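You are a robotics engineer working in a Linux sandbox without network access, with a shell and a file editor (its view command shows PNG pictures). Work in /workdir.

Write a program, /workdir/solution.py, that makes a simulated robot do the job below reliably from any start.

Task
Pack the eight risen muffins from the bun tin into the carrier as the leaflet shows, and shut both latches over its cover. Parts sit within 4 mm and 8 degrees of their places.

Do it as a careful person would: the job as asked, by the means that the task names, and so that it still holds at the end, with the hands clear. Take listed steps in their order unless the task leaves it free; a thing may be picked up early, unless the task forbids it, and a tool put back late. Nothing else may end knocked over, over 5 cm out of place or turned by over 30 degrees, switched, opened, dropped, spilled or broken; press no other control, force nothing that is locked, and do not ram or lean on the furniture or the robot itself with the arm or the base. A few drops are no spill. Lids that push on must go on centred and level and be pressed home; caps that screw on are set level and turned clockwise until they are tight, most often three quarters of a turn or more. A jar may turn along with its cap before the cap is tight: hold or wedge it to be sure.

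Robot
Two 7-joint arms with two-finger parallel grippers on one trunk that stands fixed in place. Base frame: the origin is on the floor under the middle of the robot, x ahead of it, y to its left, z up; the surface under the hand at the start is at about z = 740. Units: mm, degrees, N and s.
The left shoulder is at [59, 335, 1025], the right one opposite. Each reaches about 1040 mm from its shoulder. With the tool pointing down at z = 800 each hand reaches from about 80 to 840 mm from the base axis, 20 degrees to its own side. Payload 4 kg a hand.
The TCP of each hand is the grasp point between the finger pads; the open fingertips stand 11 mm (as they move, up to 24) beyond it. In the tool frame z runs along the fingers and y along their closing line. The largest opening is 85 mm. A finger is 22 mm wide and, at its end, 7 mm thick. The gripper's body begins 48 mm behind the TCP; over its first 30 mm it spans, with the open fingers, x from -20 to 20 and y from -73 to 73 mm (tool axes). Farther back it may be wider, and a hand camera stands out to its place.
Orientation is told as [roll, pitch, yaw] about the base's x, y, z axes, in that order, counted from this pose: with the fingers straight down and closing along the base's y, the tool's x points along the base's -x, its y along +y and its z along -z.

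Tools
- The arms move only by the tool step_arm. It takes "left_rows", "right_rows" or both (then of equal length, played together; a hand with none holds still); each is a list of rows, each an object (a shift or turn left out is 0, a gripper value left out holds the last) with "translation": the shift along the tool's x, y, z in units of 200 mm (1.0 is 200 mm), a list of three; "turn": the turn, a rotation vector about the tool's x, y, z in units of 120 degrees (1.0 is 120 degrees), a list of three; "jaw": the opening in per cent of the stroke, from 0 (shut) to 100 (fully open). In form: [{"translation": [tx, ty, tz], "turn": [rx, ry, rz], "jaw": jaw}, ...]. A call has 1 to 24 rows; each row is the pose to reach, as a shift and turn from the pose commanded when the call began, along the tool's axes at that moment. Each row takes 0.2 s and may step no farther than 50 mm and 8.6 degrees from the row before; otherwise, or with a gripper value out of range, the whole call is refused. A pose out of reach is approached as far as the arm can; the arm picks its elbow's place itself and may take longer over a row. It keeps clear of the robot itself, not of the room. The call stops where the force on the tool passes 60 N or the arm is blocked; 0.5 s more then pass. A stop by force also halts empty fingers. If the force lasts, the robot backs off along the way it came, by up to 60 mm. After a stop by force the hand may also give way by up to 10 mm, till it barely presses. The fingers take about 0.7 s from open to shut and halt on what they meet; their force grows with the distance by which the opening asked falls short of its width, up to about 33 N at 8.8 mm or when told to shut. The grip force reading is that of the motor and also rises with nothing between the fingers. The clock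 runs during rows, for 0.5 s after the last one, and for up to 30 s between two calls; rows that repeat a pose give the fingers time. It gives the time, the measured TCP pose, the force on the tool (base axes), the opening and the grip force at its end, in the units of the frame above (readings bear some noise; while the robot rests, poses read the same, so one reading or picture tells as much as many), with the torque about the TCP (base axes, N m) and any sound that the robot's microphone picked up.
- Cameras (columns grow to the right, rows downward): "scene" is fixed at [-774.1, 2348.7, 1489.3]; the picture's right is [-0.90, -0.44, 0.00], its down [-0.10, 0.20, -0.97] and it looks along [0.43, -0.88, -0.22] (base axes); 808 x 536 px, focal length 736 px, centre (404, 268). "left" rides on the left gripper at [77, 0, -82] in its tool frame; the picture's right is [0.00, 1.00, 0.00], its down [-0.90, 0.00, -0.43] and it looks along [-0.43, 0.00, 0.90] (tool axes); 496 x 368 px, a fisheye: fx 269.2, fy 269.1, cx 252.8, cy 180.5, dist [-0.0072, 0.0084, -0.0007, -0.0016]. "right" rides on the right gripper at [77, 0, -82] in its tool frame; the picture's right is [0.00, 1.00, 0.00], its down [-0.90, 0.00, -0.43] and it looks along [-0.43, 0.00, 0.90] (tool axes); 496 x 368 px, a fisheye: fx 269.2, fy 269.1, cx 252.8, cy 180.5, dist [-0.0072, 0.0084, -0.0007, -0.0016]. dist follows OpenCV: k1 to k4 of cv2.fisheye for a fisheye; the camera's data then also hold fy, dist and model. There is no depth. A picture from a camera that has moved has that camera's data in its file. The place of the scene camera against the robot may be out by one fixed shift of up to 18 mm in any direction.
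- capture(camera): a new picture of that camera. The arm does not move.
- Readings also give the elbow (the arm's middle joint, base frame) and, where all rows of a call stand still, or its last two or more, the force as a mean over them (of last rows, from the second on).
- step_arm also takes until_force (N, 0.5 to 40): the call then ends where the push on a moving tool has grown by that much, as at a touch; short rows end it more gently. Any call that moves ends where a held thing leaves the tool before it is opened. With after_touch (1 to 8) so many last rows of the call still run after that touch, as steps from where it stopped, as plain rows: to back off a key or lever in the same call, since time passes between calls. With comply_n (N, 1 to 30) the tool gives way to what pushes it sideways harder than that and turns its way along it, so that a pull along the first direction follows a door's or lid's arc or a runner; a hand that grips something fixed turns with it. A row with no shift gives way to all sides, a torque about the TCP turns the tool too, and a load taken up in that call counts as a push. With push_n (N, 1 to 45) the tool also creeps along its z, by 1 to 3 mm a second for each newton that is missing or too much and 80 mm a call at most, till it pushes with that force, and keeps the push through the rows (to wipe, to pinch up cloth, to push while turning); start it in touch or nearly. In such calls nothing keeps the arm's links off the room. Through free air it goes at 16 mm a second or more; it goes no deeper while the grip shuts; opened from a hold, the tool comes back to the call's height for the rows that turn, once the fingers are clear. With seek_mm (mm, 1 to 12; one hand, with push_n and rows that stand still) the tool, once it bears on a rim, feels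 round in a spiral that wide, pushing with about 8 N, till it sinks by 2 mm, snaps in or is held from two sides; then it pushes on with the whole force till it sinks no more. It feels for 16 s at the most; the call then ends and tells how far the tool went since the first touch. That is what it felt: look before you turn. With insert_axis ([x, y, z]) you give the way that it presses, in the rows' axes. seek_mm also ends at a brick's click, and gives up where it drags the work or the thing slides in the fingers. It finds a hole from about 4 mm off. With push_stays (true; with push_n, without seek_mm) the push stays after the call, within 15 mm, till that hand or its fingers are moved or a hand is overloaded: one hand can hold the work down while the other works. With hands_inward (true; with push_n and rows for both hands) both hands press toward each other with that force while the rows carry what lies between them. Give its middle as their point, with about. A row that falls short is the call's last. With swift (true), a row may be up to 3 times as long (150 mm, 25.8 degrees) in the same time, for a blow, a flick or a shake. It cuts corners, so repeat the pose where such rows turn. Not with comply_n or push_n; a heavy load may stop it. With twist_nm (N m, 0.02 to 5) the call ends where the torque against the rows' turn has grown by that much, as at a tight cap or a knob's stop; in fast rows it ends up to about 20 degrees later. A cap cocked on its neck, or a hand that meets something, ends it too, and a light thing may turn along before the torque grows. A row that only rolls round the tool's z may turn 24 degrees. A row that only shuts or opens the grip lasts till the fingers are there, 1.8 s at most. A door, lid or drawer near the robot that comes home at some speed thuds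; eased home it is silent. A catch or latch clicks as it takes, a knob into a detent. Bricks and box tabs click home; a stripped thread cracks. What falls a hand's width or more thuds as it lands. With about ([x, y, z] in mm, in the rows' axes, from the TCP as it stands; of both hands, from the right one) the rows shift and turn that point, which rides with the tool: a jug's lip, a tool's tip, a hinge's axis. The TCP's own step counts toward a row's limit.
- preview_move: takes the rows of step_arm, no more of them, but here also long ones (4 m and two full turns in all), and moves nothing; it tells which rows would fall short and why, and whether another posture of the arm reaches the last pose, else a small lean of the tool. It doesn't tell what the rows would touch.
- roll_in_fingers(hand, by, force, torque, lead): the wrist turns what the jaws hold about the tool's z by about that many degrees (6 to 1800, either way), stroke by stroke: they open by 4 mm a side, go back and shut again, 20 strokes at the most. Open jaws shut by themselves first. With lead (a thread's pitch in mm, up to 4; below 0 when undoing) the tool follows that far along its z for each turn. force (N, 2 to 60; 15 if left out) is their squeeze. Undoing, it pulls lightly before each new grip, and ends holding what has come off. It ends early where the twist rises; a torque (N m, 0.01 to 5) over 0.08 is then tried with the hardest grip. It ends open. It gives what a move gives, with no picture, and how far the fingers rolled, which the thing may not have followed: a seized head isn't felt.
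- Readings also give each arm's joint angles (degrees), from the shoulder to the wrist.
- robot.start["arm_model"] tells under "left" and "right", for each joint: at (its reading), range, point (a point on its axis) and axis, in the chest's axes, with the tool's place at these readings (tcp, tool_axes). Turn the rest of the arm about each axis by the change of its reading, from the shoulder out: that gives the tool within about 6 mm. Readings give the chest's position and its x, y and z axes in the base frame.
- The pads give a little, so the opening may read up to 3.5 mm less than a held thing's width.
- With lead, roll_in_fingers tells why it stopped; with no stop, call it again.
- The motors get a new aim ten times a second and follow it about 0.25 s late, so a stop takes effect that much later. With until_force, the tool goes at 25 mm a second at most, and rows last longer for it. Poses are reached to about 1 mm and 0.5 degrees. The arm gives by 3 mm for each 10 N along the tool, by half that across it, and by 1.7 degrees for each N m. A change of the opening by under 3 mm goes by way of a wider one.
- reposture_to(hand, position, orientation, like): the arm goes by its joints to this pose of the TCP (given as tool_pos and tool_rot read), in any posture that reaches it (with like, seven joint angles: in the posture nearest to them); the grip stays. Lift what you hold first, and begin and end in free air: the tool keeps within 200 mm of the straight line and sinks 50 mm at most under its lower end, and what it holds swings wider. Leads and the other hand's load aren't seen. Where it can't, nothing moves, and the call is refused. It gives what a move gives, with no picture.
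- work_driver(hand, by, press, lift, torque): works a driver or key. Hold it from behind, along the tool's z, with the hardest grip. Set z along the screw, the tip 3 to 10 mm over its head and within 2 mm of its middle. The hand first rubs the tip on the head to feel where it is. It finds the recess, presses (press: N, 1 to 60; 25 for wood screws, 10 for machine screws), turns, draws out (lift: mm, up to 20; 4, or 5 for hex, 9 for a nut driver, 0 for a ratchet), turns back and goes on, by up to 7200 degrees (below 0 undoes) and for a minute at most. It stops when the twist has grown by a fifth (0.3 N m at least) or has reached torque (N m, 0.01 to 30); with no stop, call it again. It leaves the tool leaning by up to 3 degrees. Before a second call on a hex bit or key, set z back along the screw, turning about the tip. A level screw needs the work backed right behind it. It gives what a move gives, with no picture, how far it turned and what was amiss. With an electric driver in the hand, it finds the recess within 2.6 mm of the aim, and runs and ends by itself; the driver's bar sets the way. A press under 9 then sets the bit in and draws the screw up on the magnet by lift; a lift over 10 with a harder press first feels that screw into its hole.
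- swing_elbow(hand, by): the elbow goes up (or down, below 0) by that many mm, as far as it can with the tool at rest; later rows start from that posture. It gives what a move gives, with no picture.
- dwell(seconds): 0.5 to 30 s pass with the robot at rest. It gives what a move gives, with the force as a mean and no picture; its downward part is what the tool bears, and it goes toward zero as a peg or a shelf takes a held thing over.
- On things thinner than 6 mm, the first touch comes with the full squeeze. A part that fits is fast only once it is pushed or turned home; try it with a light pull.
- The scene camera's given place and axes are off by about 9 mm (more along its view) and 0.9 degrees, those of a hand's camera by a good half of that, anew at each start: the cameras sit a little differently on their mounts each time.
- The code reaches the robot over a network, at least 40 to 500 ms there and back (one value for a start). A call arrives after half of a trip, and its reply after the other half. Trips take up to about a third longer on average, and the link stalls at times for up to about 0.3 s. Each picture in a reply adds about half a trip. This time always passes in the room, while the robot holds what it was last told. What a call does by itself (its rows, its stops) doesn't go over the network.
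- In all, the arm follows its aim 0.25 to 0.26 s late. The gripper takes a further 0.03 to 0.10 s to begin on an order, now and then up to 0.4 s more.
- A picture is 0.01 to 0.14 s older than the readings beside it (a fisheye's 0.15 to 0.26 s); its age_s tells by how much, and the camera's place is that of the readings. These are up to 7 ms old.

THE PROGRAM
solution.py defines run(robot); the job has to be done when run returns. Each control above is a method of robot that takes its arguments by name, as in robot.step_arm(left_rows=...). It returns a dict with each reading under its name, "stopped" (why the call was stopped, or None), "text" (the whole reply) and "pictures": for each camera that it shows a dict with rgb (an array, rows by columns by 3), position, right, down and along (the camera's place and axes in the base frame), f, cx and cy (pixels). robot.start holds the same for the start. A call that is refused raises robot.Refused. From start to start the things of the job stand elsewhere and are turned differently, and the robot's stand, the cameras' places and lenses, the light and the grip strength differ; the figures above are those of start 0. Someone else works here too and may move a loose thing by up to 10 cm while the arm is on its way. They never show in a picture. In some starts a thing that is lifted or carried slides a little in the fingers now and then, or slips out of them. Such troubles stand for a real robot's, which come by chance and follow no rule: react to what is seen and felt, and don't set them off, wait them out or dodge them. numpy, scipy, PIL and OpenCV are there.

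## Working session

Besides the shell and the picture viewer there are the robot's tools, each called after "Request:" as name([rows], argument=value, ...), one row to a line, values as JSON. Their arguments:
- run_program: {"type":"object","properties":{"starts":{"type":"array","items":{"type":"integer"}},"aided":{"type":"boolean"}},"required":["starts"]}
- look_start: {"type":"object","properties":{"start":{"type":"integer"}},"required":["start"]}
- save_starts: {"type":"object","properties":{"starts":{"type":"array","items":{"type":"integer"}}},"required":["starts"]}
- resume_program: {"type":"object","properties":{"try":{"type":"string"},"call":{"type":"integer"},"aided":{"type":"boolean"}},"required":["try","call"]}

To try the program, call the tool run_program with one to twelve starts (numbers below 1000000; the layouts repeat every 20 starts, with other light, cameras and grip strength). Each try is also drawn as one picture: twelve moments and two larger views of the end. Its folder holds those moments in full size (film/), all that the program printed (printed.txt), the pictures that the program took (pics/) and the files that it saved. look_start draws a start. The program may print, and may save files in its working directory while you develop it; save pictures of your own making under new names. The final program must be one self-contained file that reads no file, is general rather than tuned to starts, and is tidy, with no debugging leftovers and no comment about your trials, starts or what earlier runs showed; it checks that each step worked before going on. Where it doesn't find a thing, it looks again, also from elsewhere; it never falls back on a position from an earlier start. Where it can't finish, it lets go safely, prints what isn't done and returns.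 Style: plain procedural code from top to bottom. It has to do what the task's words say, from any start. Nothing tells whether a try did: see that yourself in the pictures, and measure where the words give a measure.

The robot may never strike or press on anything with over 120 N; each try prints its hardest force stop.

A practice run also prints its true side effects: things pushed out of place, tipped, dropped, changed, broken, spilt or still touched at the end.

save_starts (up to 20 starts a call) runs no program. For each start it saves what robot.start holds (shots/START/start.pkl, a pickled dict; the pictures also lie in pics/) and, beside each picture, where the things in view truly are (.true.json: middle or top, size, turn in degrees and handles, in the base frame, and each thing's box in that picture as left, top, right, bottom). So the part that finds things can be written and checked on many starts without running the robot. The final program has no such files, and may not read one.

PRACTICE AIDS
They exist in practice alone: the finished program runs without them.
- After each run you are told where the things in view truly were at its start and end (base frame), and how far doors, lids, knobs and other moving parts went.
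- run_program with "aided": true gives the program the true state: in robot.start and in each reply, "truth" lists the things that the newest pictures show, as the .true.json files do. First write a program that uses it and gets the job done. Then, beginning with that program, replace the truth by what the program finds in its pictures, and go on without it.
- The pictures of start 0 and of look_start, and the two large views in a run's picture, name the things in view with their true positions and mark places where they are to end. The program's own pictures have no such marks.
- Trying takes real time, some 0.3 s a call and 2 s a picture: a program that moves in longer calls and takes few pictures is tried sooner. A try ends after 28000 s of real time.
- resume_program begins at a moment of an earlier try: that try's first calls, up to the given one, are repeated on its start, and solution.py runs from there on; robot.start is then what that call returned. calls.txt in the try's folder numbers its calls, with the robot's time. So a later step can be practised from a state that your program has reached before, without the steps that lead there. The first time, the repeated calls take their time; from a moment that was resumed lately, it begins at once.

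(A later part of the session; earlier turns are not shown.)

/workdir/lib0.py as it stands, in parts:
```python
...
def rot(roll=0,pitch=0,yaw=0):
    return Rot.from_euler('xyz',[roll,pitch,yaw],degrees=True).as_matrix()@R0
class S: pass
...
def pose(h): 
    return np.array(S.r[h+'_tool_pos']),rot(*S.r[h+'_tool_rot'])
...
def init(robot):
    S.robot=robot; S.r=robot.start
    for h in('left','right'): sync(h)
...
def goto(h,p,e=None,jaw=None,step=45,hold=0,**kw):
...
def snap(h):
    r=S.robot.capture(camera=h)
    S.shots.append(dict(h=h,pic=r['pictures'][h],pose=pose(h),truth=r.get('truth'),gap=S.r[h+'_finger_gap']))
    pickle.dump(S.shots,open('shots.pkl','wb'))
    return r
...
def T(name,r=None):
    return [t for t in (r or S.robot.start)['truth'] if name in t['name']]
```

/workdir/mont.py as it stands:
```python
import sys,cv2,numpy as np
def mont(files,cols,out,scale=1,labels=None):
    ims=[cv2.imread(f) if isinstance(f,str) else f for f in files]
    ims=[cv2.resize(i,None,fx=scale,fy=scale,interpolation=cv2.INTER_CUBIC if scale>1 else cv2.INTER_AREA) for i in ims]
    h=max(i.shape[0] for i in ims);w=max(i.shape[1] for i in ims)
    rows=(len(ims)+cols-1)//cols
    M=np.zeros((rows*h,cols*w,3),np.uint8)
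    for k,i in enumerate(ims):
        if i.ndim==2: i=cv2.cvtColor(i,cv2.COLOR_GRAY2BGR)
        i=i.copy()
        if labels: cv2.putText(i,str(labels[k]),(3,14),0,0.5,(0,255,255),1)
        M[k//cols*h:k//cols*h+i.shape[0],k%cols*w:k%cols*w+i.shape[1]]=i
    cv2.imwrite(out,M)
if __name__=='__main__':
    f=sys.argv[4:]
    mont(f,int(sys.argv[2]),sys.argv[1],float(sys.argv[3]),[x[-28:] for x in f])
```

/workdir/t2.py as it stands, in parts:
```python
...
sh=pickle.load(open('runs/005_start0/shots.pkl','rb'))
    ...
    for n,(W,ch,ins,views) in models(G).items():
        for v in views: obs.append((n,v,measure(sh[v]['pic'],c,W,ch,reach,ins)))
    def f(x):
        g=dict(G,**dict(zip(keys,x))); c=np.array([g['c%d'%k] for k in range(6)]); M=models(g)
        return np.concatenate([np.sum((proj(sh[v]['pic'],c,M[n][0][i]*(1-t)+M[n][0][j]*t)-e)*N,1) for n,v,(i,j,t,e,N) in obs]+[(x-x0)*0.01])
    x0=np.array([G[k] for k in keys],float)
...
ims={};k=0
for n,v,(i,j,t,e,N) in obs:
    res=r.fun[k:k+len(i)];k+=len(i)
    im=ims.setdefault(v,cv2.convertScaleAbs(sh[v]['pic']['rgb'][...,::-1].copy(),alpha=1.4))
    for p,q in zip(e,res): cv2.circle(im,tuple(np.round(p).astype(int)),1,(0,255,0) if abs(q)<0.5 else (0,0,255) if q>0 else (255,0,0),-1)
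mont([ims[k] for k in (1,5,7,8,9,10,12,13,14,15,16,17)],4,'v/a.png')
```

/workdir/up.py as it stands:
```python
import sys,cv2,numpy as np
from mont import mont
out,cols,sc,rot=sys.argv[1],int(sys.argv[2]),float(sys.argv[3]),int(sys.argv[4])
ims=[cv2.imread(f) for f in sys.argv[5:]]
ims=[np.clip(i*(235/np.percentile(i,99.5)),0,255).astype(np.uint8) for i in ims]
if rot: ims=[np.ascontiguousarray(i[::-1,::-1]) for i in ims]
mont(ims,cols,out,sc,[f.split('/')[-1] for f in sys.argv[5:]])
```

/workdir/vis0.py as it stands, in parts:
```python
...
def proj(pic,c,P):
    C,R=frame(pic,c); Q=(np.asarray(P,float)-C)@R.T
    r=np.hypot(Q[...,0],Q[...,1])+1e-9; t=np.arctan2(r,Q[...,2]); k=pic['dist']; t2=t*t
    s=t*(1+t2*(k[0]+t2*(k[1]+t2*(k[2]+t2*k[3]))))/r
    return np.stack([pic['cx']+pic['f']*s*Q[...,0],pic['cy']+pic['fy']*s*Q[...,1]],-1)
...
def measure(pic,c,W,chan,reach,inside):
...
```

View /workdir/v/a.png

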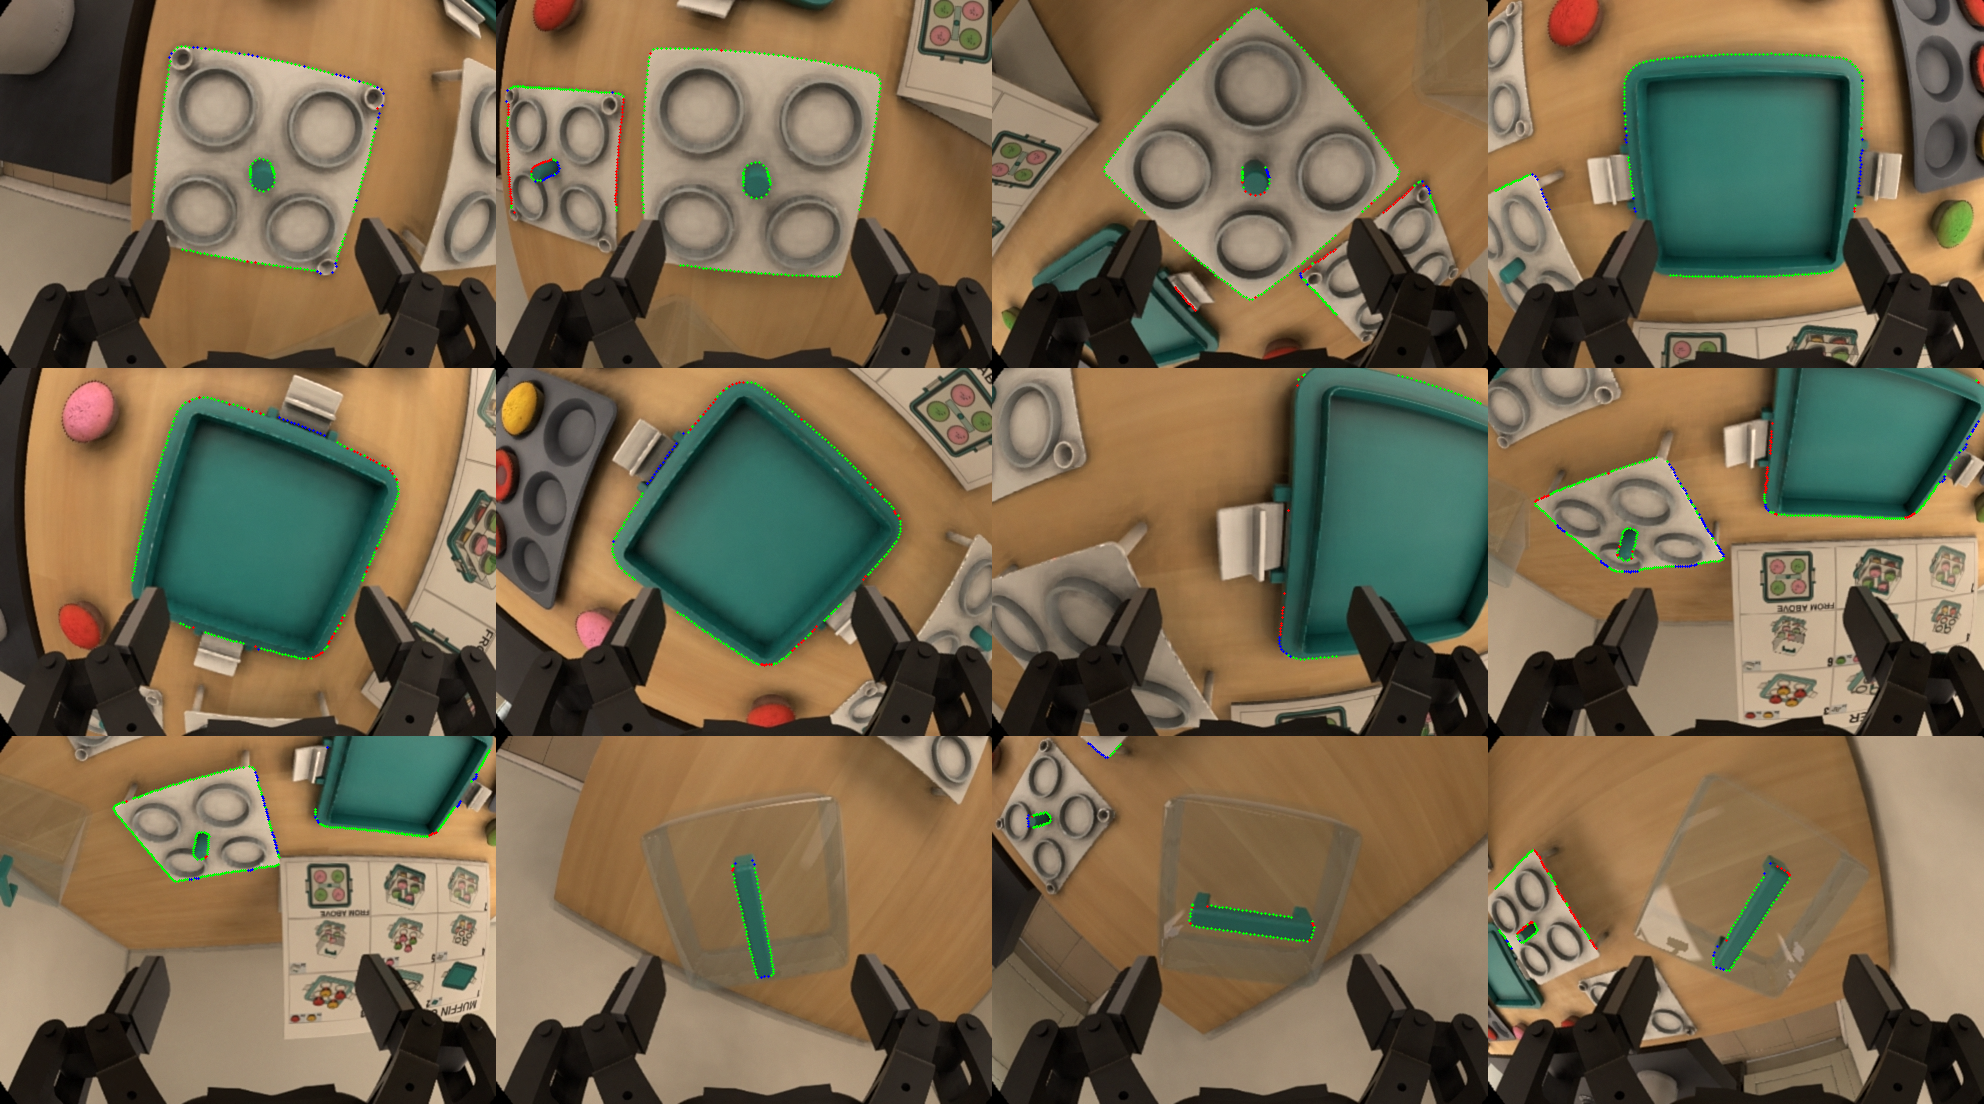

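```bash
cd /workdir; python3 - <<'E'
s=open('t2.py').read()
s=s.replace("fh=78,","sR=0,sB=0,dx=0,dy=0,k1=0,asp=0,fh=78,")
s=s.replace("proj(sh[v]['pic'],c,M[n]","proj(lens(sh[v]['pic'],g,n),c,M[n]")
s=s.replace("measure(sh[v]['pic'],c","measure(lens(sh[v]['pic'],G,n),c")
s=s.replace("keys=[","""def lens(p,g,n):
    s=1+0.01*(g['sB'] if n in('flat','leg') else g['sR'])
    return dict(p,f=p['f']*s,fy=p['fy']*s*(1+0.01*g['asp']),cx=p['cx']+g['dx'],cy=p['cy']+g['dy'],dist=p['dist']+[0.01*g['k1'],0,0,0])
keys=[""")
s+="""
k=0
for n,v,(i,j,t,e,N) in obs:
    res=r.fun[k:k+len(i)];k+=len(i)
    if len(i)>80:
        w=np.abs(res)<1.5; A=np.c_[N,np.ones(len(N))][w]; print(n,v,np.linalg.lstsq(A,res[w])[0].round(2),np.median(np.abs(res)).round(2))
"""
open('t3.py','w').write(s)
E
python3 t3.py; python3 -c "
import pickle
for s in range(0,20,3):
    d=pickle.load(open(f'shots/{s}/start.pkl','rb'))['pictures']['right'];print(d['f'],d['fy'],d['cx'],d['cy'],d['dist'],d['rgb'].shape,d['rgb'].mean((0,1)).round())"
```

```text
0.23256983305605908 4343
0.2030288713483584 4297
0.18965152791360151 4274
0.18229790615549696 4222
0.18012045230534382 4210
{'c0': -3.95, 'c1': 5.49, 'c2': 5.47, 'c3': 0.5, 'c4': -0.12, 'c5': -0.17, 'fx': 280.91, 'fy': -429.97, 'fa': -0.83, 'lx': 479.53, 'ly': -391.68, 'la': 4.35, 'bx': 439.59, 'by': -151.2, 'ba': 80.89, 'hx': 421.38, 'hy': -671.03, 'ha': 130.83, 'sR': -0.29, 'sB': -0.18, 'dx': 1.3, 'dy': 1.83, 'k1': 0.08, 'asp': -0.11, 'fh': 77.42, 'fz': 3.33, 'lh': 77.31, 'lz': 49.7, 'lt': 1.55, 'kr': 7.67, 'fk': 30.7, 'lk': 77.29, 'bh': 94.97, 'br': 20.37, 'bz': 14.49, 'wh': 85.52, 'wz': 23.0, 'hl': 47.1, 'hw': 7.37, 'hz': 119.34, 'ht': 8.79}
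flat 0 [ 0.09 -0.11 -0.15] 0.19
flat 1 [-0.18  0.25 -0.06] 0.23
flat 2 [ 0.04 -0.09  0.04] 0.14
flat 3 [-0.01 -0.05 -0.01] 0.11
flat 5 [-0.25  0.78  0.5 ] 0.44
leg 4 [ 0.03  0.02 -0.08] 0.1
leg 5 [-0.08 -0.01  0.08] 0.12
leg 6 [ 0.06 -0.05 -0.02] 0.11
leg 7 [0.04 0.06 0.15] 0.14
leg 13 [-0.7  -0.17 -0.23] 0.39
leg 14 [-0.38 -0.07 -0.19] 0.12
leg 17 [ 0.03 -0.06 -0.02] 0.1
base 8 [-0.09  0.02 -0.16] 0.14
base 9 [ 0.21 -0.05  0.16] 0.21
base 10 [0.03 0.1  0.17] 0.23
base 11 [-0.14  0.21 -0.24] 0.24
base 13 [-0.24 -0.53  0.46] 0.14
base 14 [ 0.18  0.21 -0.21] 0.11
269.2 269.1 252.8 180.5 [-0.0072  0.0084 -0.0007 -0.0016] (368, 496, 3) [89. 80. 63.]
269.2 269.1 252.8 180.5 [-0.0072  0.0084 -0.0007 -0.0016] (368, 496, 3) [66. 62. 47.]
269.2 269.1 252.8 180.5 [-0.0072  0.0084 -0.0007 -0.0016] (368, 496, 3) [97. 92. 73.]
269.2 269.1 252.8 180.5 [-0.0072  0.0084 -0.0007 -0.0016] (368, 496, 3) [89. 83. 65.]
269.2 269.1 252.8 180.5 [-0.0072  0.0084 -0.0007 -0.0016] (368, 496, 3) [85. 77. 60.]
269.2 269.1 252.8 180.5 [-0.0072  0.0084 -0.0007 -0.0016] (368, 496, 3) [83. 78. 63.]
269.2 269.1 252.8 180.5 [-0.0072  0.0084 -0.0007 -0.0016] (368, 496, 3) [100.  93.  74.]
```

```bash
cd /workdir; cat > proto.py <<'E'
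SH=np.array([59,-335,1025.])
def tip(g): return np.interp(g,[0,13,34,53,59,85],[23.9,24.3,23.1,20.3,19.2,10.9])
def az(p): return np.degrees(np.arctan2(p[1]-SH[1],p[0]-SH[0]))
def wd(p,e): return np.linalg.norm(np.array(p)-309.5*rot(*e)[:,2]-SH)
h='right'
def trim(p,e=None):
    for _ in range(3):
        d=np.array(p)-pose(h)[0]
        if np.abs(d).max()<0.6: break
        goto(h,S.cmd[h][0]+d)
def down(dz,F=3,step=1.0): return goto(h,S.cmd[h][0]-[0,0,dz],step=step,until_force=F)
def up(dz,**k): return goto(h,S.cmd[h][0]+[0,0,dz],**k)
def jaw(mm): return goto(h,S.cmd[h][0],jaw=mm/85*100,hold=3)
def deck(p,a,z0,B,z1,pitch):
    yaw=az(p)-60; e=(0,pitch,yaw)
    goto(h,[*p,900],e,jaw=100,hold=1); snap(h)
    goto(h,[*p,z0+40],jaw=55); trim([*p,z0+40]); down(40,5,5); jaw(0); snap(h)
    up(30); snap(h)
    goto(h,[*p,z1+70]); e=(0,pitch,yaw+(B[2]-a+45)%90-45)
    goto(h,[*B[:2],z1+70],e,hold=1); snap(h)
    goto(h,[*B[:2],z1+28],hold=1); trim([*B[:2],z1+28]); snap(h)
    down(16,3,2); trim([*B[:2],z1+12]); down(22); snap(h); jaw(45); up(110,jaw=100,hold=1); snap(h)
def muffin(m,ring,zd):
    p=np.array(m['centre'][:2]); z=m['foot_top_z'][0]
    yaw=az(p)-180; pitch=0
    while wd([*p,z+40],(0,pitch,yaw))>705: pitch+=2
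    while wd([*p,z+40],(0,pitch,yaw))<258: pitch-=2
    if z>741: yaw=45+90*round((yaw-45)/90)
    e=(0,pitch,yaw); zt=rot(*e)[:,2]
    rim=np.array([*p,z+22]); g=rim-zt*14
    print('MUFFIN',m['name'],p,e)
    goto(h,g+[0,0,90],e,jaw=100,hold=1); snap(h)
    goto(h,g+[0,0,25],jaw=80); trim(g+[0,0,25]); down(25,5,5); jaw(49); snap(h)
    up(max(60,zd-z+45))
    t=np.array([*ring,zd+22]); yaw=az(ring)-180; e=(0,pitch,yaw); g=t-rot(*e)[:,2]*14
    goto(h,g+[0,0,45],e,hold=1); snap(h)
    goto(h,g+[0,0,12]); trim(g+[0,0,12]); down(20,2); jaw(66); up(100); jaw(85); snap(h)
def run(robot):
    init(robot)
    goto('left',[280,560,1060],[0,0,90]); 
    B=(439.6,-151.2,80.9)
    deck((280.9,-430),-0.85,778,B,781,10)
    a=np.radians(B[2]); u=np.array([np.cos(a),np.sin(a)]); v=np.array([-u[1],u[0]])
    ring=lambda i,j:np.array(B[:2])+40*i*u+40*j*v
    for m,r in zip(T('yellow muffin')+T('red muffin'),[(-1,1),(1,-1),(1,1),(-1,-1)]): muffin(m,ring(*r),746)
    deck((479.5,-391.7),4.33,824,B,830,0)
    for m,r in zip(T('pink muffin')+T('green muffin'),[(-1,1),(1,-1),(1,1),(-1,-1)]): muffin(m,ring(*r),796)
E
cat lib0.py proto.py > solution.py
```

```text
(no output)
```

Request:
run_program(starts=[0], aided=true)

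```text
start 0: the program ran to its end; ended at 277 s after 214 calls; force stops 0; side effects: none; picture: runs/006_start0/film.png
truly, at the start (base frame, mm): carrier base middle [439.0, -152.0, 751.0], turned 81.0 degrees; flat deck middle [280.0, -431.0, 756.0], turned -91.0 degrees; legged deck middle [479.0, -392.0, 779.0], turned -86.0 degrees; small red muffin middle [297.0, 115.0, 759.0], turned -35.0 degrees; small yellow muffin middle [247.0, 286.0, 756.0], turned 131.0 degrees; small red muffin middle [271.0, -271.0, 756.0], turned 150.0 degrees; small yellow muffin middle [443.0, 115.0, 759.0], turned 106.0 degrees; small green muffin middle [604.0, 178.0, 756.0], turned -168.0 degrees; small pink muffin middle [277.0, -62.0, 756.0], turned -160.0 degrees; small green muffin middle [527.0, 59.0, 756.0], turned -77.0 degrees; small pink muffin middle [455.0, 277.0, 756.0], turned 122.0 degrees; carrier cover middle [421.0, -671.0, 801.0], turned 131.0 degrees; sunken muffin middle [370.0, 115.0, 755.0], turned 12.0 degrees; bun tin middle [370.0, 115.0, 748.0], turned -90.0 degrees; carrier left latch middle [421.0, -265.0, 755.0], turned to 65.0 degrees (shut 0.0, open 65.0); carrier leaflet middle [705.0, -110.0, 873.0], turned -95.0 degrees
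truly, at the end (base frame, mm): carrier base middle [440.0, -151.0, 751.0], turned 81.0 degrees; flat deck middle [439.0, -152.0, 760.0], turned -99.0 degrees; legged deck middle [439.0, -152.0, 786.0], turned -99.0 degrees; small red muffin middle [405.0, -107.0, 767.0], turned -46.0 degrees; small yellow muffin middle [222.0, 297.0, 756.0], turned 133.0 degrees; small red muffin middle [470.0, -197.0, 763.0], turned 151.0 degrees; small yellow muffin middle [484.0, -119.0, 763.0], turned 88.0 degrees; small green muffin middle [407.0, -105.0, 816.0], turned 180.0 degrees; small pink muffin middle [394.0, -185.0, 812.0], turned 173.0 degrees; small green muffin middle [473.0, -196.0, 812.0], turned -98.0 degrees; small pink muffin middle [484.0, -118.0, 812.0], turned 91.0 degrees; carrier cover middle [421.0, -671.0, 801.0], turned 131.0 degrees; carrier left latch middle [422.0, -264.0, 755.0], turned to 65.0 degrees (shut 0.0, open 65.0); carrier right latch middle [458.0, -37.0, 755.0], turned to 65.0 degrees (shut 0.0, open 65.0); carrier leaflet middle [705.0, -110.0, 873.0], turned -95.0 degrees; sunken muffin middle [370.0, 115.0, 755.0], turned 12.0 degrees
truly, parts that move: carrier left latch turns from 0 (shut) to 65 (open) degrees: 65 at the start, 65 to 65 on the way, 65 at the end; carrier right latch turns from 0 (shut) to 65 (open) degrees: 65 at the start, 65 to 65 on the way, 65 at the end
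 -105.0, 939.0] [0.0, 10.2, -146.3] err [-0.8  0.5  1.3] F [0.2, -0.6, -0.3] [0.02, 0.02, -0.02] gap 66.5 0.2 j7 3.0 
r goto 252.0 at [404.9, -104.9, 938.9] [0.0, 10.2, -146.3] err [-0.6  0.6  1.2] F [0.8, -0.1, -0.3] [0.01, -0.03, 0.0] gap 85.2 0.1 j7 3.0 
MUFFIN small green muffin [527.  59.] (0, 0, np.float64(-139.90663335654932))
r goto 254.4 at [525.5, 60.4, 867.3] [0.2, 0.0, -139.8] err [-1.5  1.4  1.3] F [-0.4, 0.2, 0.5] [0.03, 0.02, 0.03] gap 85.2 0.1 j7 1.4 
r goto 255.9 at [525.2, 60.5, 802.6] [0.2, 0.0, -139.9] err [-1.8  1.5  1.6] F [0.1, 0.8, 0.1] [-0.01, 0.01, 0.03] gap 68.5 0.0 j7 1.3 
r goto 256.8 at [528.0, 58.7, 800.7] [0.2, 0.0, -139.8] err [-0.8  1.2  1.3] F [0.8, -0.2, 0.0] [0.0, 0.02, 0.0] gap 68.5 0.0 j7 1.7 
r goto 257.7 at [527.1, 58.4, 801.8] [0.2, 0.1, -139.8] err [-0.7  0.6  2.1] F [0.1, -0.1, -0.6] [0.04, -0.01, 0.0] gap 68.5 0.1 j7 1.6 
r goto 258.7 at [526.4, 59.2, 798.9] [0.2, 0.0, -139.8] err [-1.3  0.8  0. ] F [-0.5, -0.4, -0.5] [-0.01, -0.02, -0.02] gap 68.5 0.1 j7 1.5 
r goto 260.4 at [528.1, 59.0, 773.7] [0.2, 0.0, -139.8] err [ 0.4  0.6 -0.2] F [0.3, -0.3, 0.7] [-0.03, 0.01, 0.0] gap 68.5 0.0 j7 2.5 
r goto 262.1 at [528.1, 59.0, 773.9] [0.2, 0.0, -139.8] err [0.4 0.6 0. ] F [-0.7, 0.0, -1.2] [-0.01, -0.01, 0.03] gap 53.0 8.6 j7 2.4 
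r goto 263.8 at [530.0, 58.8, 875.7] [0.2, 0.1, -139.8] err [2.3 0.4 0.8] F [-0.9, -0.2, -0.1] [-0.03, 0.02, 0.01] gap 53.0 8.6 j7 2.1 
r goto 265.9 at [471.1, -198.5, 876.6] [0.0, 0.1, -161.5] err [-1.7 -1.5 -0.4] F [0.7, 0.0, -0.7] [0.0, 0.01, -0.01] gap 53.0 9.1 j7 5.5 
r goto 267.2 at [471.4, -196.4, 844.6] [0.1, -0.1, -161.4] err [-1.4  0.6  0.6] F [0.2, 0.9, -0.3] [-0.03, 0.0, -0.03] gap 53.0 8.4 j7 6.8 
r goto 268.2 at [473.0, -197.1, 844.4] [0.1, 0.0, -161.4] err [-1.1  0.5  1. ] F [0.0, -0.6, -0.4] [0.01, 0.02, 0.03] gap 53.0 9.2 j7 7.0 
r goto 271.9 at [473.6, -196.1, 829.6] [0.1, 0.0, -161.4] err [-0.5  1.5  6.2] F [-0.4, 0.3, 0.6] [-0.02, -0.01, 0.02] gap 53.0 8.5 j7 7.1 ['stopped in row 15 (right hand): the force on the tool changed by as much as was asked; the']
  RESYNC
r goto 273.6 at [473.6, -196.1, 829.7] [0.1, 0.0, -161.4] err [0.  0.  0.1] F [0.1, -0.4, 0.6] [0.01, 0.0, 0.0] gap 66.4 0.1 j7 7.1 
r goto 275.0 at [473.4, -197.6, 931.0] [0.1, 0.1, -161.4] err [-0.2 -1.5  1.4] F [0.0, 0.1, -0.8] [-0.02, 0.02, -0.02] gap 66.4 0.0 j7 5.2 
r goto 276.7 at [473.6, -197.8, 930.8] [0.1, 0.1, -161.4] err [ 0.  -1.7  1.2] F [-0.4, -0.1, 0.5] [0.04, 0.01, 0.03] gap 85.4 0.1 j7 5.2
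```

```bash
cd /workdir; cat runs/006*/printed.txt | sed 's/r goto //; s/err [^F]*F/F/; s/\] \[[^]]*\] gap/] gap/; s/stopped in row/ST/; s/(right hand).*//' | grep -v RESYNC | cut -c1-150 | head -120
```

```text
l goto 3.9 at [282.7, 558.1, 1059.3] [0.2, 0.2, 89.9] F [0.3, 0.5, -0.2] gap 85.3 0.2 j7 135.9 
7.2 at [277.9, -430.7, 899.1] [0.1, 10.0, -83.0] F [0.9, -0.5, -0.4] gap 85.2 0.0 j7 123.3 
8.6 at [279.5, -428.4, 814.3] [0.0, 10.2, -83.4] F [0.6, -0.4, 1.3] gap 47.3 0.2 j7 110.3 
9.6 at [281.1, -430.9, 819.1] [0.1, 9.9, -83.4] F [0.0, 0.1, -0.6] gap 47.3 0.1 j7 110.8 
10.5 at [281.4, -429.5, 819.0] [0.1, 9.9, -83.4] F [0.2, -0.3, -1.0] gap 47.3 0.0 j7 110.6 
11.4 at [280.4, -430.1, 819.3] [0.1, 10.0, -83.4] F [0.2, 0.6, 0.4] gap 47.3 0.1 j7 110.8 
13.7 at [280.1, -430.1, 777.9] [0.1, 10.0, -83.4] F [0.0, -1.0, -0.6] gap 47.3 0.1 j7 106.1 
15.7 at [279.9, -430.3, 778.5] [0.1, 10.0, -83.3] F [-0.5, 0.2, 0.4] gap 16.2 32.9 j7 106.2 
16.9 at [280.3, -429.2, 808.8] [0.1, 9.9, -83.3] F [0.4, 0.5, -0.8] gap 16.2 32.5 j7 108.8 
18.3 at [280.3, -429.6, 849.7] [0.1, 10.0, -83.4] F [0.9, 0.6, -1.0] gap 15.6 32.8 j7 114.2 
20.8 at [439.9, -151.0, 848.3] [0.1, 9.9, -91.5] F [0.1, 0.3, -0.2] gap 15.6 32.8 j7 56.5 
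22.3 at [439.2, -152.3, 806.4] [0.1, 9.9, -91.5] F [-1.2, 1.2, -1.6] gap 15.6 32.8 j7 55.0 
23.2 at [440.1, -150.8, 810.2] [0.2, 9.9, -91.5] F [0.2, 0.1, -1.6] gap 15.6 32.9 j7 54.9 
24.1 at [439.7, -150.9, 808.7] [0.1, 9.9, -91.5] F [-0.1, 0.4, -0.6] gap 15.6 32.7 j7 54.9 
26.8 at [439.9, -149.7, 793.6] [0.1, 9.9, -91.5] F [0.3, -0.3, 0.0] gap 15.6 33.0 j7 54.2 
27.7 at [438.9, -151.1, 793.3] [0.1, 10.0, -91.5] F [-0.1, 0.2, -1.3] gap 15.6 32.1 j7 54.3 
28.6 at [438.8, -151.0, 793.2] [0.1, 9.9, -91.5] F [0.6, -1.0, -0.7] gap 15.6 32.9 j7 54.2 
29.5 at [439.7, -151.4, 791.7] [0.1, 9.9, -91.5] F [0.1, -1.2, -0.8] gap 15.6 32.9 j7 54.3 
33.0 at [441.3, -151.8, 782.3] [0.1, 9.9, -91.5] F [-0.6, -1.0, 0.2] gap 15.6 32.7 j7 54.1 ['ST 14 
35.2 at [441.3, -151.8, 782.4] [0.1, 9.9, -91.5] F [0.1, 0.1, -0.5] gap 44.8 0.1 j7 54.1 
36.8 at [441.5, -152.7, 892.1] [0.2, 9.9, -91.5] F [0.3, -0.2, 0.2] gap 84.4 0.1 j7 58.2 
MUFFIN small yellow muffin [247. 286.] (0, 0, np.float64(-106.84303316326695))
40.4 at [246.8, 285.8, 868.8] [-0.2, 0.1, -106.9] F [0.0, 0.4, -0.2] gap 84.4 0.1 j7 -7.7 
41.8 at [245.3, 288.6, 802.9] [-0.2, 0.1, -106.9] F [0.7, -0.3, 0.2] gap 67.8 0.1 j7 -8.5 
42.7 at [248.5, 284.4, 801.3] [-0.2, 0.1, -106.9] F [-0.3, 0.2, 0.0] gap 67.8 0.1 j7 -8.4 
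43.6 at [245.4, 284.9, 800.2] [-0.2, 0.1, -106.9] F [-0.4, 0.0, -0.1] gap 67.8 0.1 j7 -8.6 
44.6 at [246.9, 285.9, 800.8] [-0.2, 0.1, -106.9] F [0.2, 0.8, -0.4] gap 67.8 0.1 j7 -8.5 
46.3 at [247.4, 285.1, 775.6] [-0.2, 0.1, -106.9] F [0.6, 0.0, -1.1] gap 67.8 0.0 j7 -8.7 
48.4 at [247.4, 285.3, 776.1] [-0.2, 0.1, -106.9] F [-0.2, -0.3, 0.7] gap 52.4 8.6 j7 -8.7 
50.7 at [247.6, 286.8, 837.5] [-0.2, 0.4, -106.9] F [-0.5, -0.2, -0.3] gap 49.1 0.0 j7 -8.0 ['ST 2 
53.9 at [392.7, -183.4, 827.7] [-0.1, 0.0, -155.9] F [0.1, -0.1, 0.3] gap 49.1 0.2 j7 -5.4 
55.1 at [392.0, -185.4, 794.2] [-0.1, -0.1, -155.9] F [0.2, 0.9, 0.3] gap 49.1 0.0 j7 -6.2 
56.0 at [395.0, -184.8, 794.3] [-0.1, 0.0, -155.9] F [-0.5, 0.1, 0.9] gap 49.1 0.1 j7 -6.0 
57.0 at [394.4, -184.0, 794.1] [0.0, 0.0, -155.8] F [0.6, 0.4, 0.3] gap 49.1 0.1 j7 -6.2 
57.9 at [393.1, -183.5, 793.0] [0.0, 0.0, -155.8] F [-0.1, -0.2, 0.3] gap 49.1 0.0 j7 -6.4 
62.7 at [392.9, -182.6, 776.1] [0.0, 0.0, -155.8] F [0.4, 0.5, 0.7] gap 49.1 0.2 j7 -6.9 ['ST 20 
64.4 at [392.9, -182.7, 776.1] [0.0, 0.0, -155.9] F [0.3, -0.2, 0.3] gap 65.9 0.1 j7 -6.9 
65.7 at [395.0, -181.3, 876.1] [0.0, 0.2, -155.9] F [0.2, 0.1, 0.1] gap 65.9 0.2 j7 -4.4 
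67.4 at [394.6, -181.5, 875.9] [0.0, 0.1, -155.9] F [-0.3, 0.3, -0.4] gap 85.3 0.0 j7 -4.3 
MUFFIN small yellow muffin [443. 115.] (0, 0, -135)
70.1 at [443.6, 115.2, 867.9] [0.2, 0.0, -135.1] F [0.2, 0.5, 0.1] gap 85.3 0.1 j7 -11.2 
71.5 at [444.8, 114.8, 803.8] [0.2, -0.1, -135.2] F [0.1, -0.2, 0.3] gap 68.1 0.0 j7 -11.8 
72.5 at [443.1, 113.8, 804.7] [0.2, 0.1, -135.2] F [0.0, 0.2, 0.0] gap 68.1 0.0 j7 -11.9 
73.4 at [442.3, 115.8, 803.7] [0.2, 0.0, -135.2] F [0.4, 0.0, -0.3] gap 68.1 0.1 j7 -12.1 
74.3 at [443.0, 114.3, 802.6] [0.2, 0.0, -135.2] F [-0.6, 0.3, 0.1] gap 68.1 0.1 j7 -12.0 
76.0 at [443.0, 115.9, 777.9] [0.2, 0.0, -135.2] F [-0.3, -0.2, -1.0] gap 68.1 0.1 j7 -12.3 
77.7 at [442.9, 115.9, 778.4] [0.2, 0.0, -135.2] F [-0.4, -0.2, 1.6] gap 53.5 8.9 j7 -12.3 
79.2 at [440.1, 114.3, 836.5] [0.2, 0.0, -135.2] F [-0.2, -0.5, -0.1] gap 53.5 9.4 j7 -11.8 
81.3 at [485.9, -119.1, 827.6] [-0.2, 0.0, -152.8] F [-0.2, 0.2, 0.1] gap 53.5 8.9 j7 -5.2 
82.7 at [484.2, -118.1, 792.9] [-0.1, -0.1, -152.8] F [-0.1, -0.2, 0.4] gap 53.5 8.6 j7 -6.0 
83.6 at [486.1, -117.5, 794.1] [-0.1, -0.1, -152.8] F [0.3, -0.5, 1.3] gap 53.5 8.7 j7 -5.9 
84.5 at [486.0, -117.5, 794.0] [-0.1, -0.1, -152.8] F [0.1, -0.2, -0.3] gap 53.5 9.1 j7 -5.9 
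88.0 at [486.8, -118.9, 782.6] [-0.1, -0.1, -152.8] F [-0.9, 0.5, 0.2] gap 53.5 9.1 j7 -5.9 ['ST 14 
89.7 at [486.9, -118.9, 782.6] [-0.1, -0.1, -152.8] F [0.0, 0.3, 0.5] gap 66.3 0.0 j7 -5.9 
91.1 at [487.2, -118.9, 882.0] [-0.1, 0.1, -152.8] F [-0.2, 0.1, -0.4] gap 66.3 0.1 j7 -4.3 
92.8 at [487.2, -118.6, 881.7] [-0.1, 0.0, -152.8] F [0.0, -0.8, 0.0] gap 84.6 0.1 j7 -4.3 
MUFFIN small red muffin [297. 115.] (0, 0, -135)
95.4 at [298.2, 113.2, 866.0] [0.3, 0.0, -135.3] F [0.3, -0.3, -0.1] gap 84.6 0.0 j7 -25.7 
96.9 at [297.3, 114.5, 801.2] [0.2, -0.1, -135.3] F [0.3, 0.5, -0.1] gap 68.0 0.1 j7 -27.1 
97.8 at [297.8, 114.4, 805.5] [0.2, 0.0, -135.4] F [-0.1, 0.4, 0.3] gap 68.0 0.1 j7 -27.0 
98.7 at [296.2, 114.9, 804.2] [0.2, 0.0, -135.4] F [-0.5, -0.9, -0.2] gap 68.0 0.0 j7 -27.2 
99.7 at [298.1, 114.8, 803.2] [0.2, 0.0, -135.4] F [-0.1, 0.0, 0.0] gap 68.0 0.0 j7 -27.0 
101.4 at [298.7, 116.8, 778.6] [0.2, 0.0, -135.4] F [-0.2, 0.3, 0.2] gap 68.0 0.0 j7 -27.4 
103.2 at [298.5, 116.7, 779.3] [0.2, 0.0, -135.4] F [-0.7, 0.1, 0.7] gap 52.3 8.5 j7 -27.4 
104.6 at [297.4, 116.2, 840.0] [0.2, 0.0, -135.4] F [0.0, 0.6, -0.6] gap 52.3 8.8 j7 -26.3 
106.7 at [405.5, -105.6, 827.1] [0.3, 0.2, -146.7] F [-0.2, 0.3, -0.1] gap 52.3 8.6 j7 -8.7 
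108.0 at [405.6, -106.4, 792.5] [0.3, 0.1, -146.8] F [1.1, -0.5, 0.5] gap 52.3 8.5 j7 -9.8 
108.9 at [406.3, -105.1, 795.1] [0.3, 0.2, -146.7] F [0.9, -0.5, -0.3] gap 52.3 8.5 j7 -9.8 
109.8 at [407.1, -104.6, 794.7] [0.3, 0.2, -146.7] F [-0.5, -0.8, -0.6] gap 52.3 8.5 j7 -9.7 
110.7 at [406.5, -105.5, 794.5] [0.3, 0.2, -146.7] F [-0.6, -0.4, -1.0] gap 52.3 8.7 j7 -9.7 
112.3 at [406.2, -105.0, 791.4] [0.3, 0.2, -146.7] F [-0.1, 0.2, 0.8] gap 52.3 8.4 j7 -9.9 ['ST 4 
114.0 at [406.2, -105.0, 791.4] [0.3, 0.2, -146.7] F [0.6, -0.8, 0.3] gap 66.5 0.0 j7 -9.9 
115.4 at [405.7, -105.5, 891.3] [0.3, 0.2, -146.7] F [0.7, 0.2, -0.4] gap 66.5 0.0 j7 -6.8 
117.2 at [406.0, -105.2, 890.8] [0.3, 0.2, -146.7] F [0.7, -0.4, 0.3] gap 85.2 0.0 j7 -6.8 
MUFFIN small red muffin [ 271. -271.] (0, -6, np.float64(-163.2016282186947))
119.5 at [271.1, -270.3, 865.5] [0.0, -6.0, -163.3] F [-0.5, -0.2, 0.2] gap 85.2 0.1 j7 -1.7 
120.9 at [268.8, -273.4, 801.1] [0.0, -6.3, -163.3] F [-0.1, 0.0, -0.5] gap 68.2 0.1 j7 -4.5 
121.8 at [274.1, -269.8, 801.7] [0.1, -6.1, -163.2] F [-0.4, 0.7, -0.5] gap 68.2 0.0 j7 -4.9 
122.8 at [273.2, -270.3, 800.6] [0.0, -6.1, -163.3] F [-0.3, -0.4, 1.5] gap 68.2 0.0 j7 -4.9 
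123.7 at [272.5, -269.7, 800.8] [0.1, -6.1, -163.3] F [-0.3, 0.4, 1.0] gap 68.2 0.0 j7 -5.1 
125.4 at [273.3, -269.3, 775.1] [0.0, -6.1, -163.3] F [0.4, -0.5, -0.4] gap 68.2 0.0 j7 -5.9 
127.3 at [273.6, -269.3, 775.6] [0.1, -6.1, -163.2] F [0.3, 0.7, 0.9] gap 53.6 9.2 j7 -6.0 
128.8 at [271.6, -268.5, 834.6] [0.0, -6.1, -163.3] F [-0.1, 0.5, 0.0] gap 53.2 0.5 j7 -3.8 
130.7 at [473.0, -197.9, 826.6] [0.0, -6.2, -161.7] F [-0.9, 0.0, -0.8] gap 53.6 9.4 j7 -3.6 
131.9 at [475.5, -197.6, 793.7] [0.0, -6.2, -161.8] F [1.3, -0.2, -0.8] gap 53.6 9.0 j7 -3.8 
132.9 at [474.7, -196.5, 794.0] [0.0, -6.2, -161.7] F [-0.3, 0.0, -0.5] gap 53.6 9.3 j7 -3.9 
136.5 at [472.7, -195.6, 783.1] [0.1, -6.2, -161.8] F [-0.5, 1.0, 0.6] gap 53.6 9.4 j7 -4.2 ['ST 13 
138.2 at [472.7, -195.6, 783.1] [0.1, -6.2, -161.8] F [0.4, 0.6, -0.3] gap 66.0 0.1 j7 -4.2 
139.7 at [474.6, -195.2, 885.4] [0.0, -6.1, -161.8] F [-0.1, 0.7, 0.0] gap 66.0 0.0 j7 -3.2 
141.4 at [473.8, -195.1, 884.7] [0.0, -6.2, -161.8] F [0.4, -0.2, 0.3] gap 85.0 0.1 j7 -3.2 
145.3 at [478.4, -391.7, 899.1] [0.0, 0.1, -67.5] F [-0.5, 0.7, -0.3] gap 85.0 0.0 j7 104.6 
147.1 at [478.8, -389.8, 862.9] [0.0, 0.1, -67.5] F [-0.1, -0.1, -0.2] gap 47.3 0.0 j7 102.1 
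148.0 at [479.8, -391.6, 862.9] [0.0, 0.1, -67.5] F [0.9, 0.6, -0.2] gap 47.3 0.1 j7 102.4 
148.9 at [480.0, -392.5, 864.3] [0.0, 0.1, -67.5] F [0.9, -0.7, 0.3] gap 47.3 0.0 j7 102.5 
149.9 at [479.0, -392.3, 864.3] [0.0, 0.0, -67.5] F [-0.2, -0.2, -0.2] gap 47.3 0.0 j7 102.5 
152.2 at [480.7, -392.6, 824.4] [-0.1, 0.1, -67.5] F [-0.6, 0.0, 0.8] gap 47.3 0.1 j7 100.1 
154.1 at [480.6, -392.5, 824.7] [0.0, 0.1, -67.5] F [-0.6, -0.5, 0.6] gap 15.7 32.9 j7 100.1 
155.4 at [480.2, -393.9, 854.3] [0.0, 0.0, -67.5] F [-0.3, -0.2, -1.0] gap 15.7 32.9 j7 102.0 
156.6 at [481.1, -391.8, 898.3] [0.0, 0.1, -67.6] F [0.3, 0.3, -0.6] gap 15.7 32.7 j7 104.2 
158.8 at [440.6, -150.7, 898.7] [-0.1, 0.2, -80.9] F [0.7, 0.3, -0.1] gap 15.7 32.7 j7 58.9 
160.2 at [442.5, -151.0, 856.0] [-0.1, 0.1, -80.9] F [0.5, 0.3, -0.4] gap 15.7 32.7 j7 56.6 
161.1 at [439.0, -150.8, 858.5] [-0.1, 0.1, -80.9] F [-0.3, 0.1, -2.7] gap 15.7 33.1 j7 56.5 
162.1 at [439.7, -152.0, 858.3] [-0.1, 0.2, -80.9] F [0.4, 0.2, -0.2] gap 15.7 33.2 j7 56.7 
163.0 at [437.9, -151.3, 858.0] [-0.1, 0.1, -80.9] F [0.6, -1.4, -1.2] gap 15.7 32.5 j7 56.5 
165.6 at [436.8, -152.7, 843.3] [-0.1, 0.2, -80.9] F [-0.6, -0.6, -0.6] gap 15.7 32.3 j7 55.7 
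166.6 at [439.5, -149.8, 841.7] [-0.1, 0.1, -80.9] F [1.0, -0.3, -1.3] gap 15.7 32.9 j7 55.4 
167.5 at [439.2, -151.0, 841.6] [-0.1, 0.2, -80.9] F [-0.1, -0.5, -0.7] gap 15.7 32.9 j7 55.5 
170.8 at [440.3, -152.5, 831.7] [0.0, 0.1, -80.9] F [-0.5, -0.2, 0.6] gap 15.7 32.8 j7 55.1 ['ST 13 
173.1 at [440.3, -152.5, 831.7] [0.0, 0.1, -80.9] F [0.7, 0.8, 0.0] gap 44.7 0.0 j7 55.1 
174.6 at [441.9, -152.9, 941.3] [0.1, 0.1, -80.9] F [-0.9, 0.0, 0.2] gap 84.7 0.1 j7 61.1 
MUFFIN small pink muffin [277. -62.] (0, 0, np.float64(-128.6085827160955))
177.1 at [276.0, -60.2, 865.0] [-0.2, 0.0, -128.8] F [0.1, 0.0, 0.3] gap 84.7 0.2 j7 2.1 
178.5 at [275.6, -59.7, 800.8] [-0.2, -0.1, -128.7] F [-0.8, -0.1, 0.5] gap 67.5 0.0 j7 2.6 
179.4 at [277.6, -62.4, 801.2] [-0.2, 0.0, -128.7] F [0.1, 0.2, 0.6] gap 67.5 0.1 j7 3.1 
180.4 at [277.4, -62.3, 801.1] [-0.2, 0.0, -128.7] F [0.0, -0.3, 0.4] gap 67.5 0.0 j7 3.0 
182.1 at [277.8, -62.5, 777.1] [-0.2, 0.0, -128.7] F [-0.6, -0.7, 0.6] gap 67.5 0.1 j7 3.3 
183.8 at [277.9, -62.6, 777.3] [-0.2, 0.0, -128.7] F [0.5, 0.3, 0.7] gap 52.8 9.6 j7 3.3 
185.5 at [274.7, -61.2, 878.5] [-0.2, 0.2, -128.7] F [-0.7, 0.6, -0.4] gap 52.8 9.8 j7 1.4 
187.2 at [393.0, -182.7, 877.9] [0.0, 0.0, -155.7] F [-0.3, -0.6, -0.4] gap 52.8 9.7 j7 6.5 
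188.5 at [391.8, -182.0, 845.1] [0.2, -0.1, -155.6] F [0.3, 0.2, 0.1] gap 52.8 9.1 j7 8.6 
```

```bash
cd /workdir; grep -n "ST\|stopped in row 2 " runs/006*/printed.txt | head -0; grep "held\|left the" runs/006*/printed.txt | cut -c150-400; sed 's/r goto //; s/err [^F]*F/F/; s/\] \[[^]]*\] gap/] gap/; s/stopped in row/ST/; s/(right hand).*//' runs/006*/printed.txt | grep -v RESYNC | sed -n '145,166p' | cut -c1-130; F=($(ls runs/006*/pics/*_right.png)); python3 up.py v/a.png 4 1 1 ${F[@]:1:8} ${F[@]:12:12}
```

```text
d in row 2 (right hand): the held thing left the tool; the commanded pose is now the']
229.4 at [598.8, 178.9, 865.7] [0.0, 10.2, -136.7] F [0.7, -0.2, -0.7] gap 85.0 0.1 j7 1.0 
231.0 at [602.2, 178.9, 802.7] [0.0, 10.2, -136.7] F [1.1, -0.5, 0.6] gap 68.1 0.0 j7 1.3 
231.9 at [601.2, 174.7, 800.1] [0.0, 10.3, -136.7] F [0.1, -0.6, -0.1] gap 68.1 0.1 j7 1.5 
232.8 at [602.1, 176.5, 801.1] [0.0, 10.2, -136.7] F [0.0, -0.6, -0.5] gap 68.1 0.1 j7 1.4 
234.6 at [602.7, 174.8, 775.1] [0.0, 10.2, -136.7] F [0.6, 0.3, 0.5] gap 68.1 0.1 j7 1.6 
236.3 at [602.8, 174.8, 775.3] [0.0, 10.2, -136.7] F [-0.5, 1.2, 1.0] gap 52.8 7.6 j7 1.6 
238.0 at [603.1, 172.0, 876.3] [0.0, 10.1, -136.7] F [-0.2, 0.5, -1.1] gap 52.3 7.6 j7 1.5 
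240.7 at [402.9, -110.4, 879.0] [-0.2, 10.1, -146.4] F [0.3, 0.1, -0.5] gap 52.3 8.0 j7 5.3 
242.1 at [403.3, -109.6, 846.0] [0.0, 10.2, -146.3] F [-0.4, 0.0, -0.1] gap 52.3 7.9 j7 5.6 
243.0 at [403.8, -106.0, 843.4] [0.0, 10.1, -146.3] F [0.1, -0.5, 0.3] gap 52.3 7.5 j7 5.2 
243.9 at [405.2, -107.0, 843.3] [0.0, 10.1, -146.3] F [0.2, -0.3, -0.5] gap 52.3 7.8 j7 5.5 
244.9 at [404.7, -105.9, 843.1] [0.0, 10.2, -146.3] F [-0.1, -0.1, -0.7] gap 52.3 8.1 j7 5.3 
247.0 at [405.5, -105.5, 837.7] [0.0, 10.2, -146.3] F [0.4, -1.0, -0.6] gap 52.3 7.8 j7 5.4 ['ST 7 
248.9 at [405.6, -105.4, 837.7] [0.0, 10.1, -146.3] F [-0.2, 0.0, -0.2] gap 66.5 0.1 j7 5.4 
250.3 at [404.7, -105.0, 939.0] [0.0, 10.2, -146.3] F [0.2, -0.6, -0.3] gap 66.5 0.2 j7 3.0 
252.0 at [404.9, -104.9, 938.9] [0.0, 10.2, -146.3] F [0.8, -0.1, -0.3] gap 85.2 0.1 j7 3.0 
MUFFIN small green muffin [527.  59.] (0, 0, np.float64(-139.90663335654932))
254.4 at [525.5, 60.4, 867.3] [0.2, 0.0, -139.8] F [-0.4, 0.2, 0.5] gap 85.2 0.1 j7 1.4 
255.9 at [525.2, 60.5, 802.6] [0.2, 0.0, -139.9] F [0.1, 0.8, 0.1] gap 68.5 0.0 j7 1.3 
256.8 at [528.0, 58.7, 800.7] [0.2, 0.0, -139.8] F [0.8, -0.2, 0.0] gap 68.5 0.0 j7 1.7 
257.7 at [527.1, 58.4, 801.8] [0.2, 0.1, -139.8] F [0.1, -0.1, -0.6] gap 68.5 0.1 j7 1.6 
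258.7 at [526.4, 59.2, 798.9] [0.2, 0.0, -139.8] F [-0.5, -0.4, -0.5] gap 68.5 0.1 j7 1.5 
```

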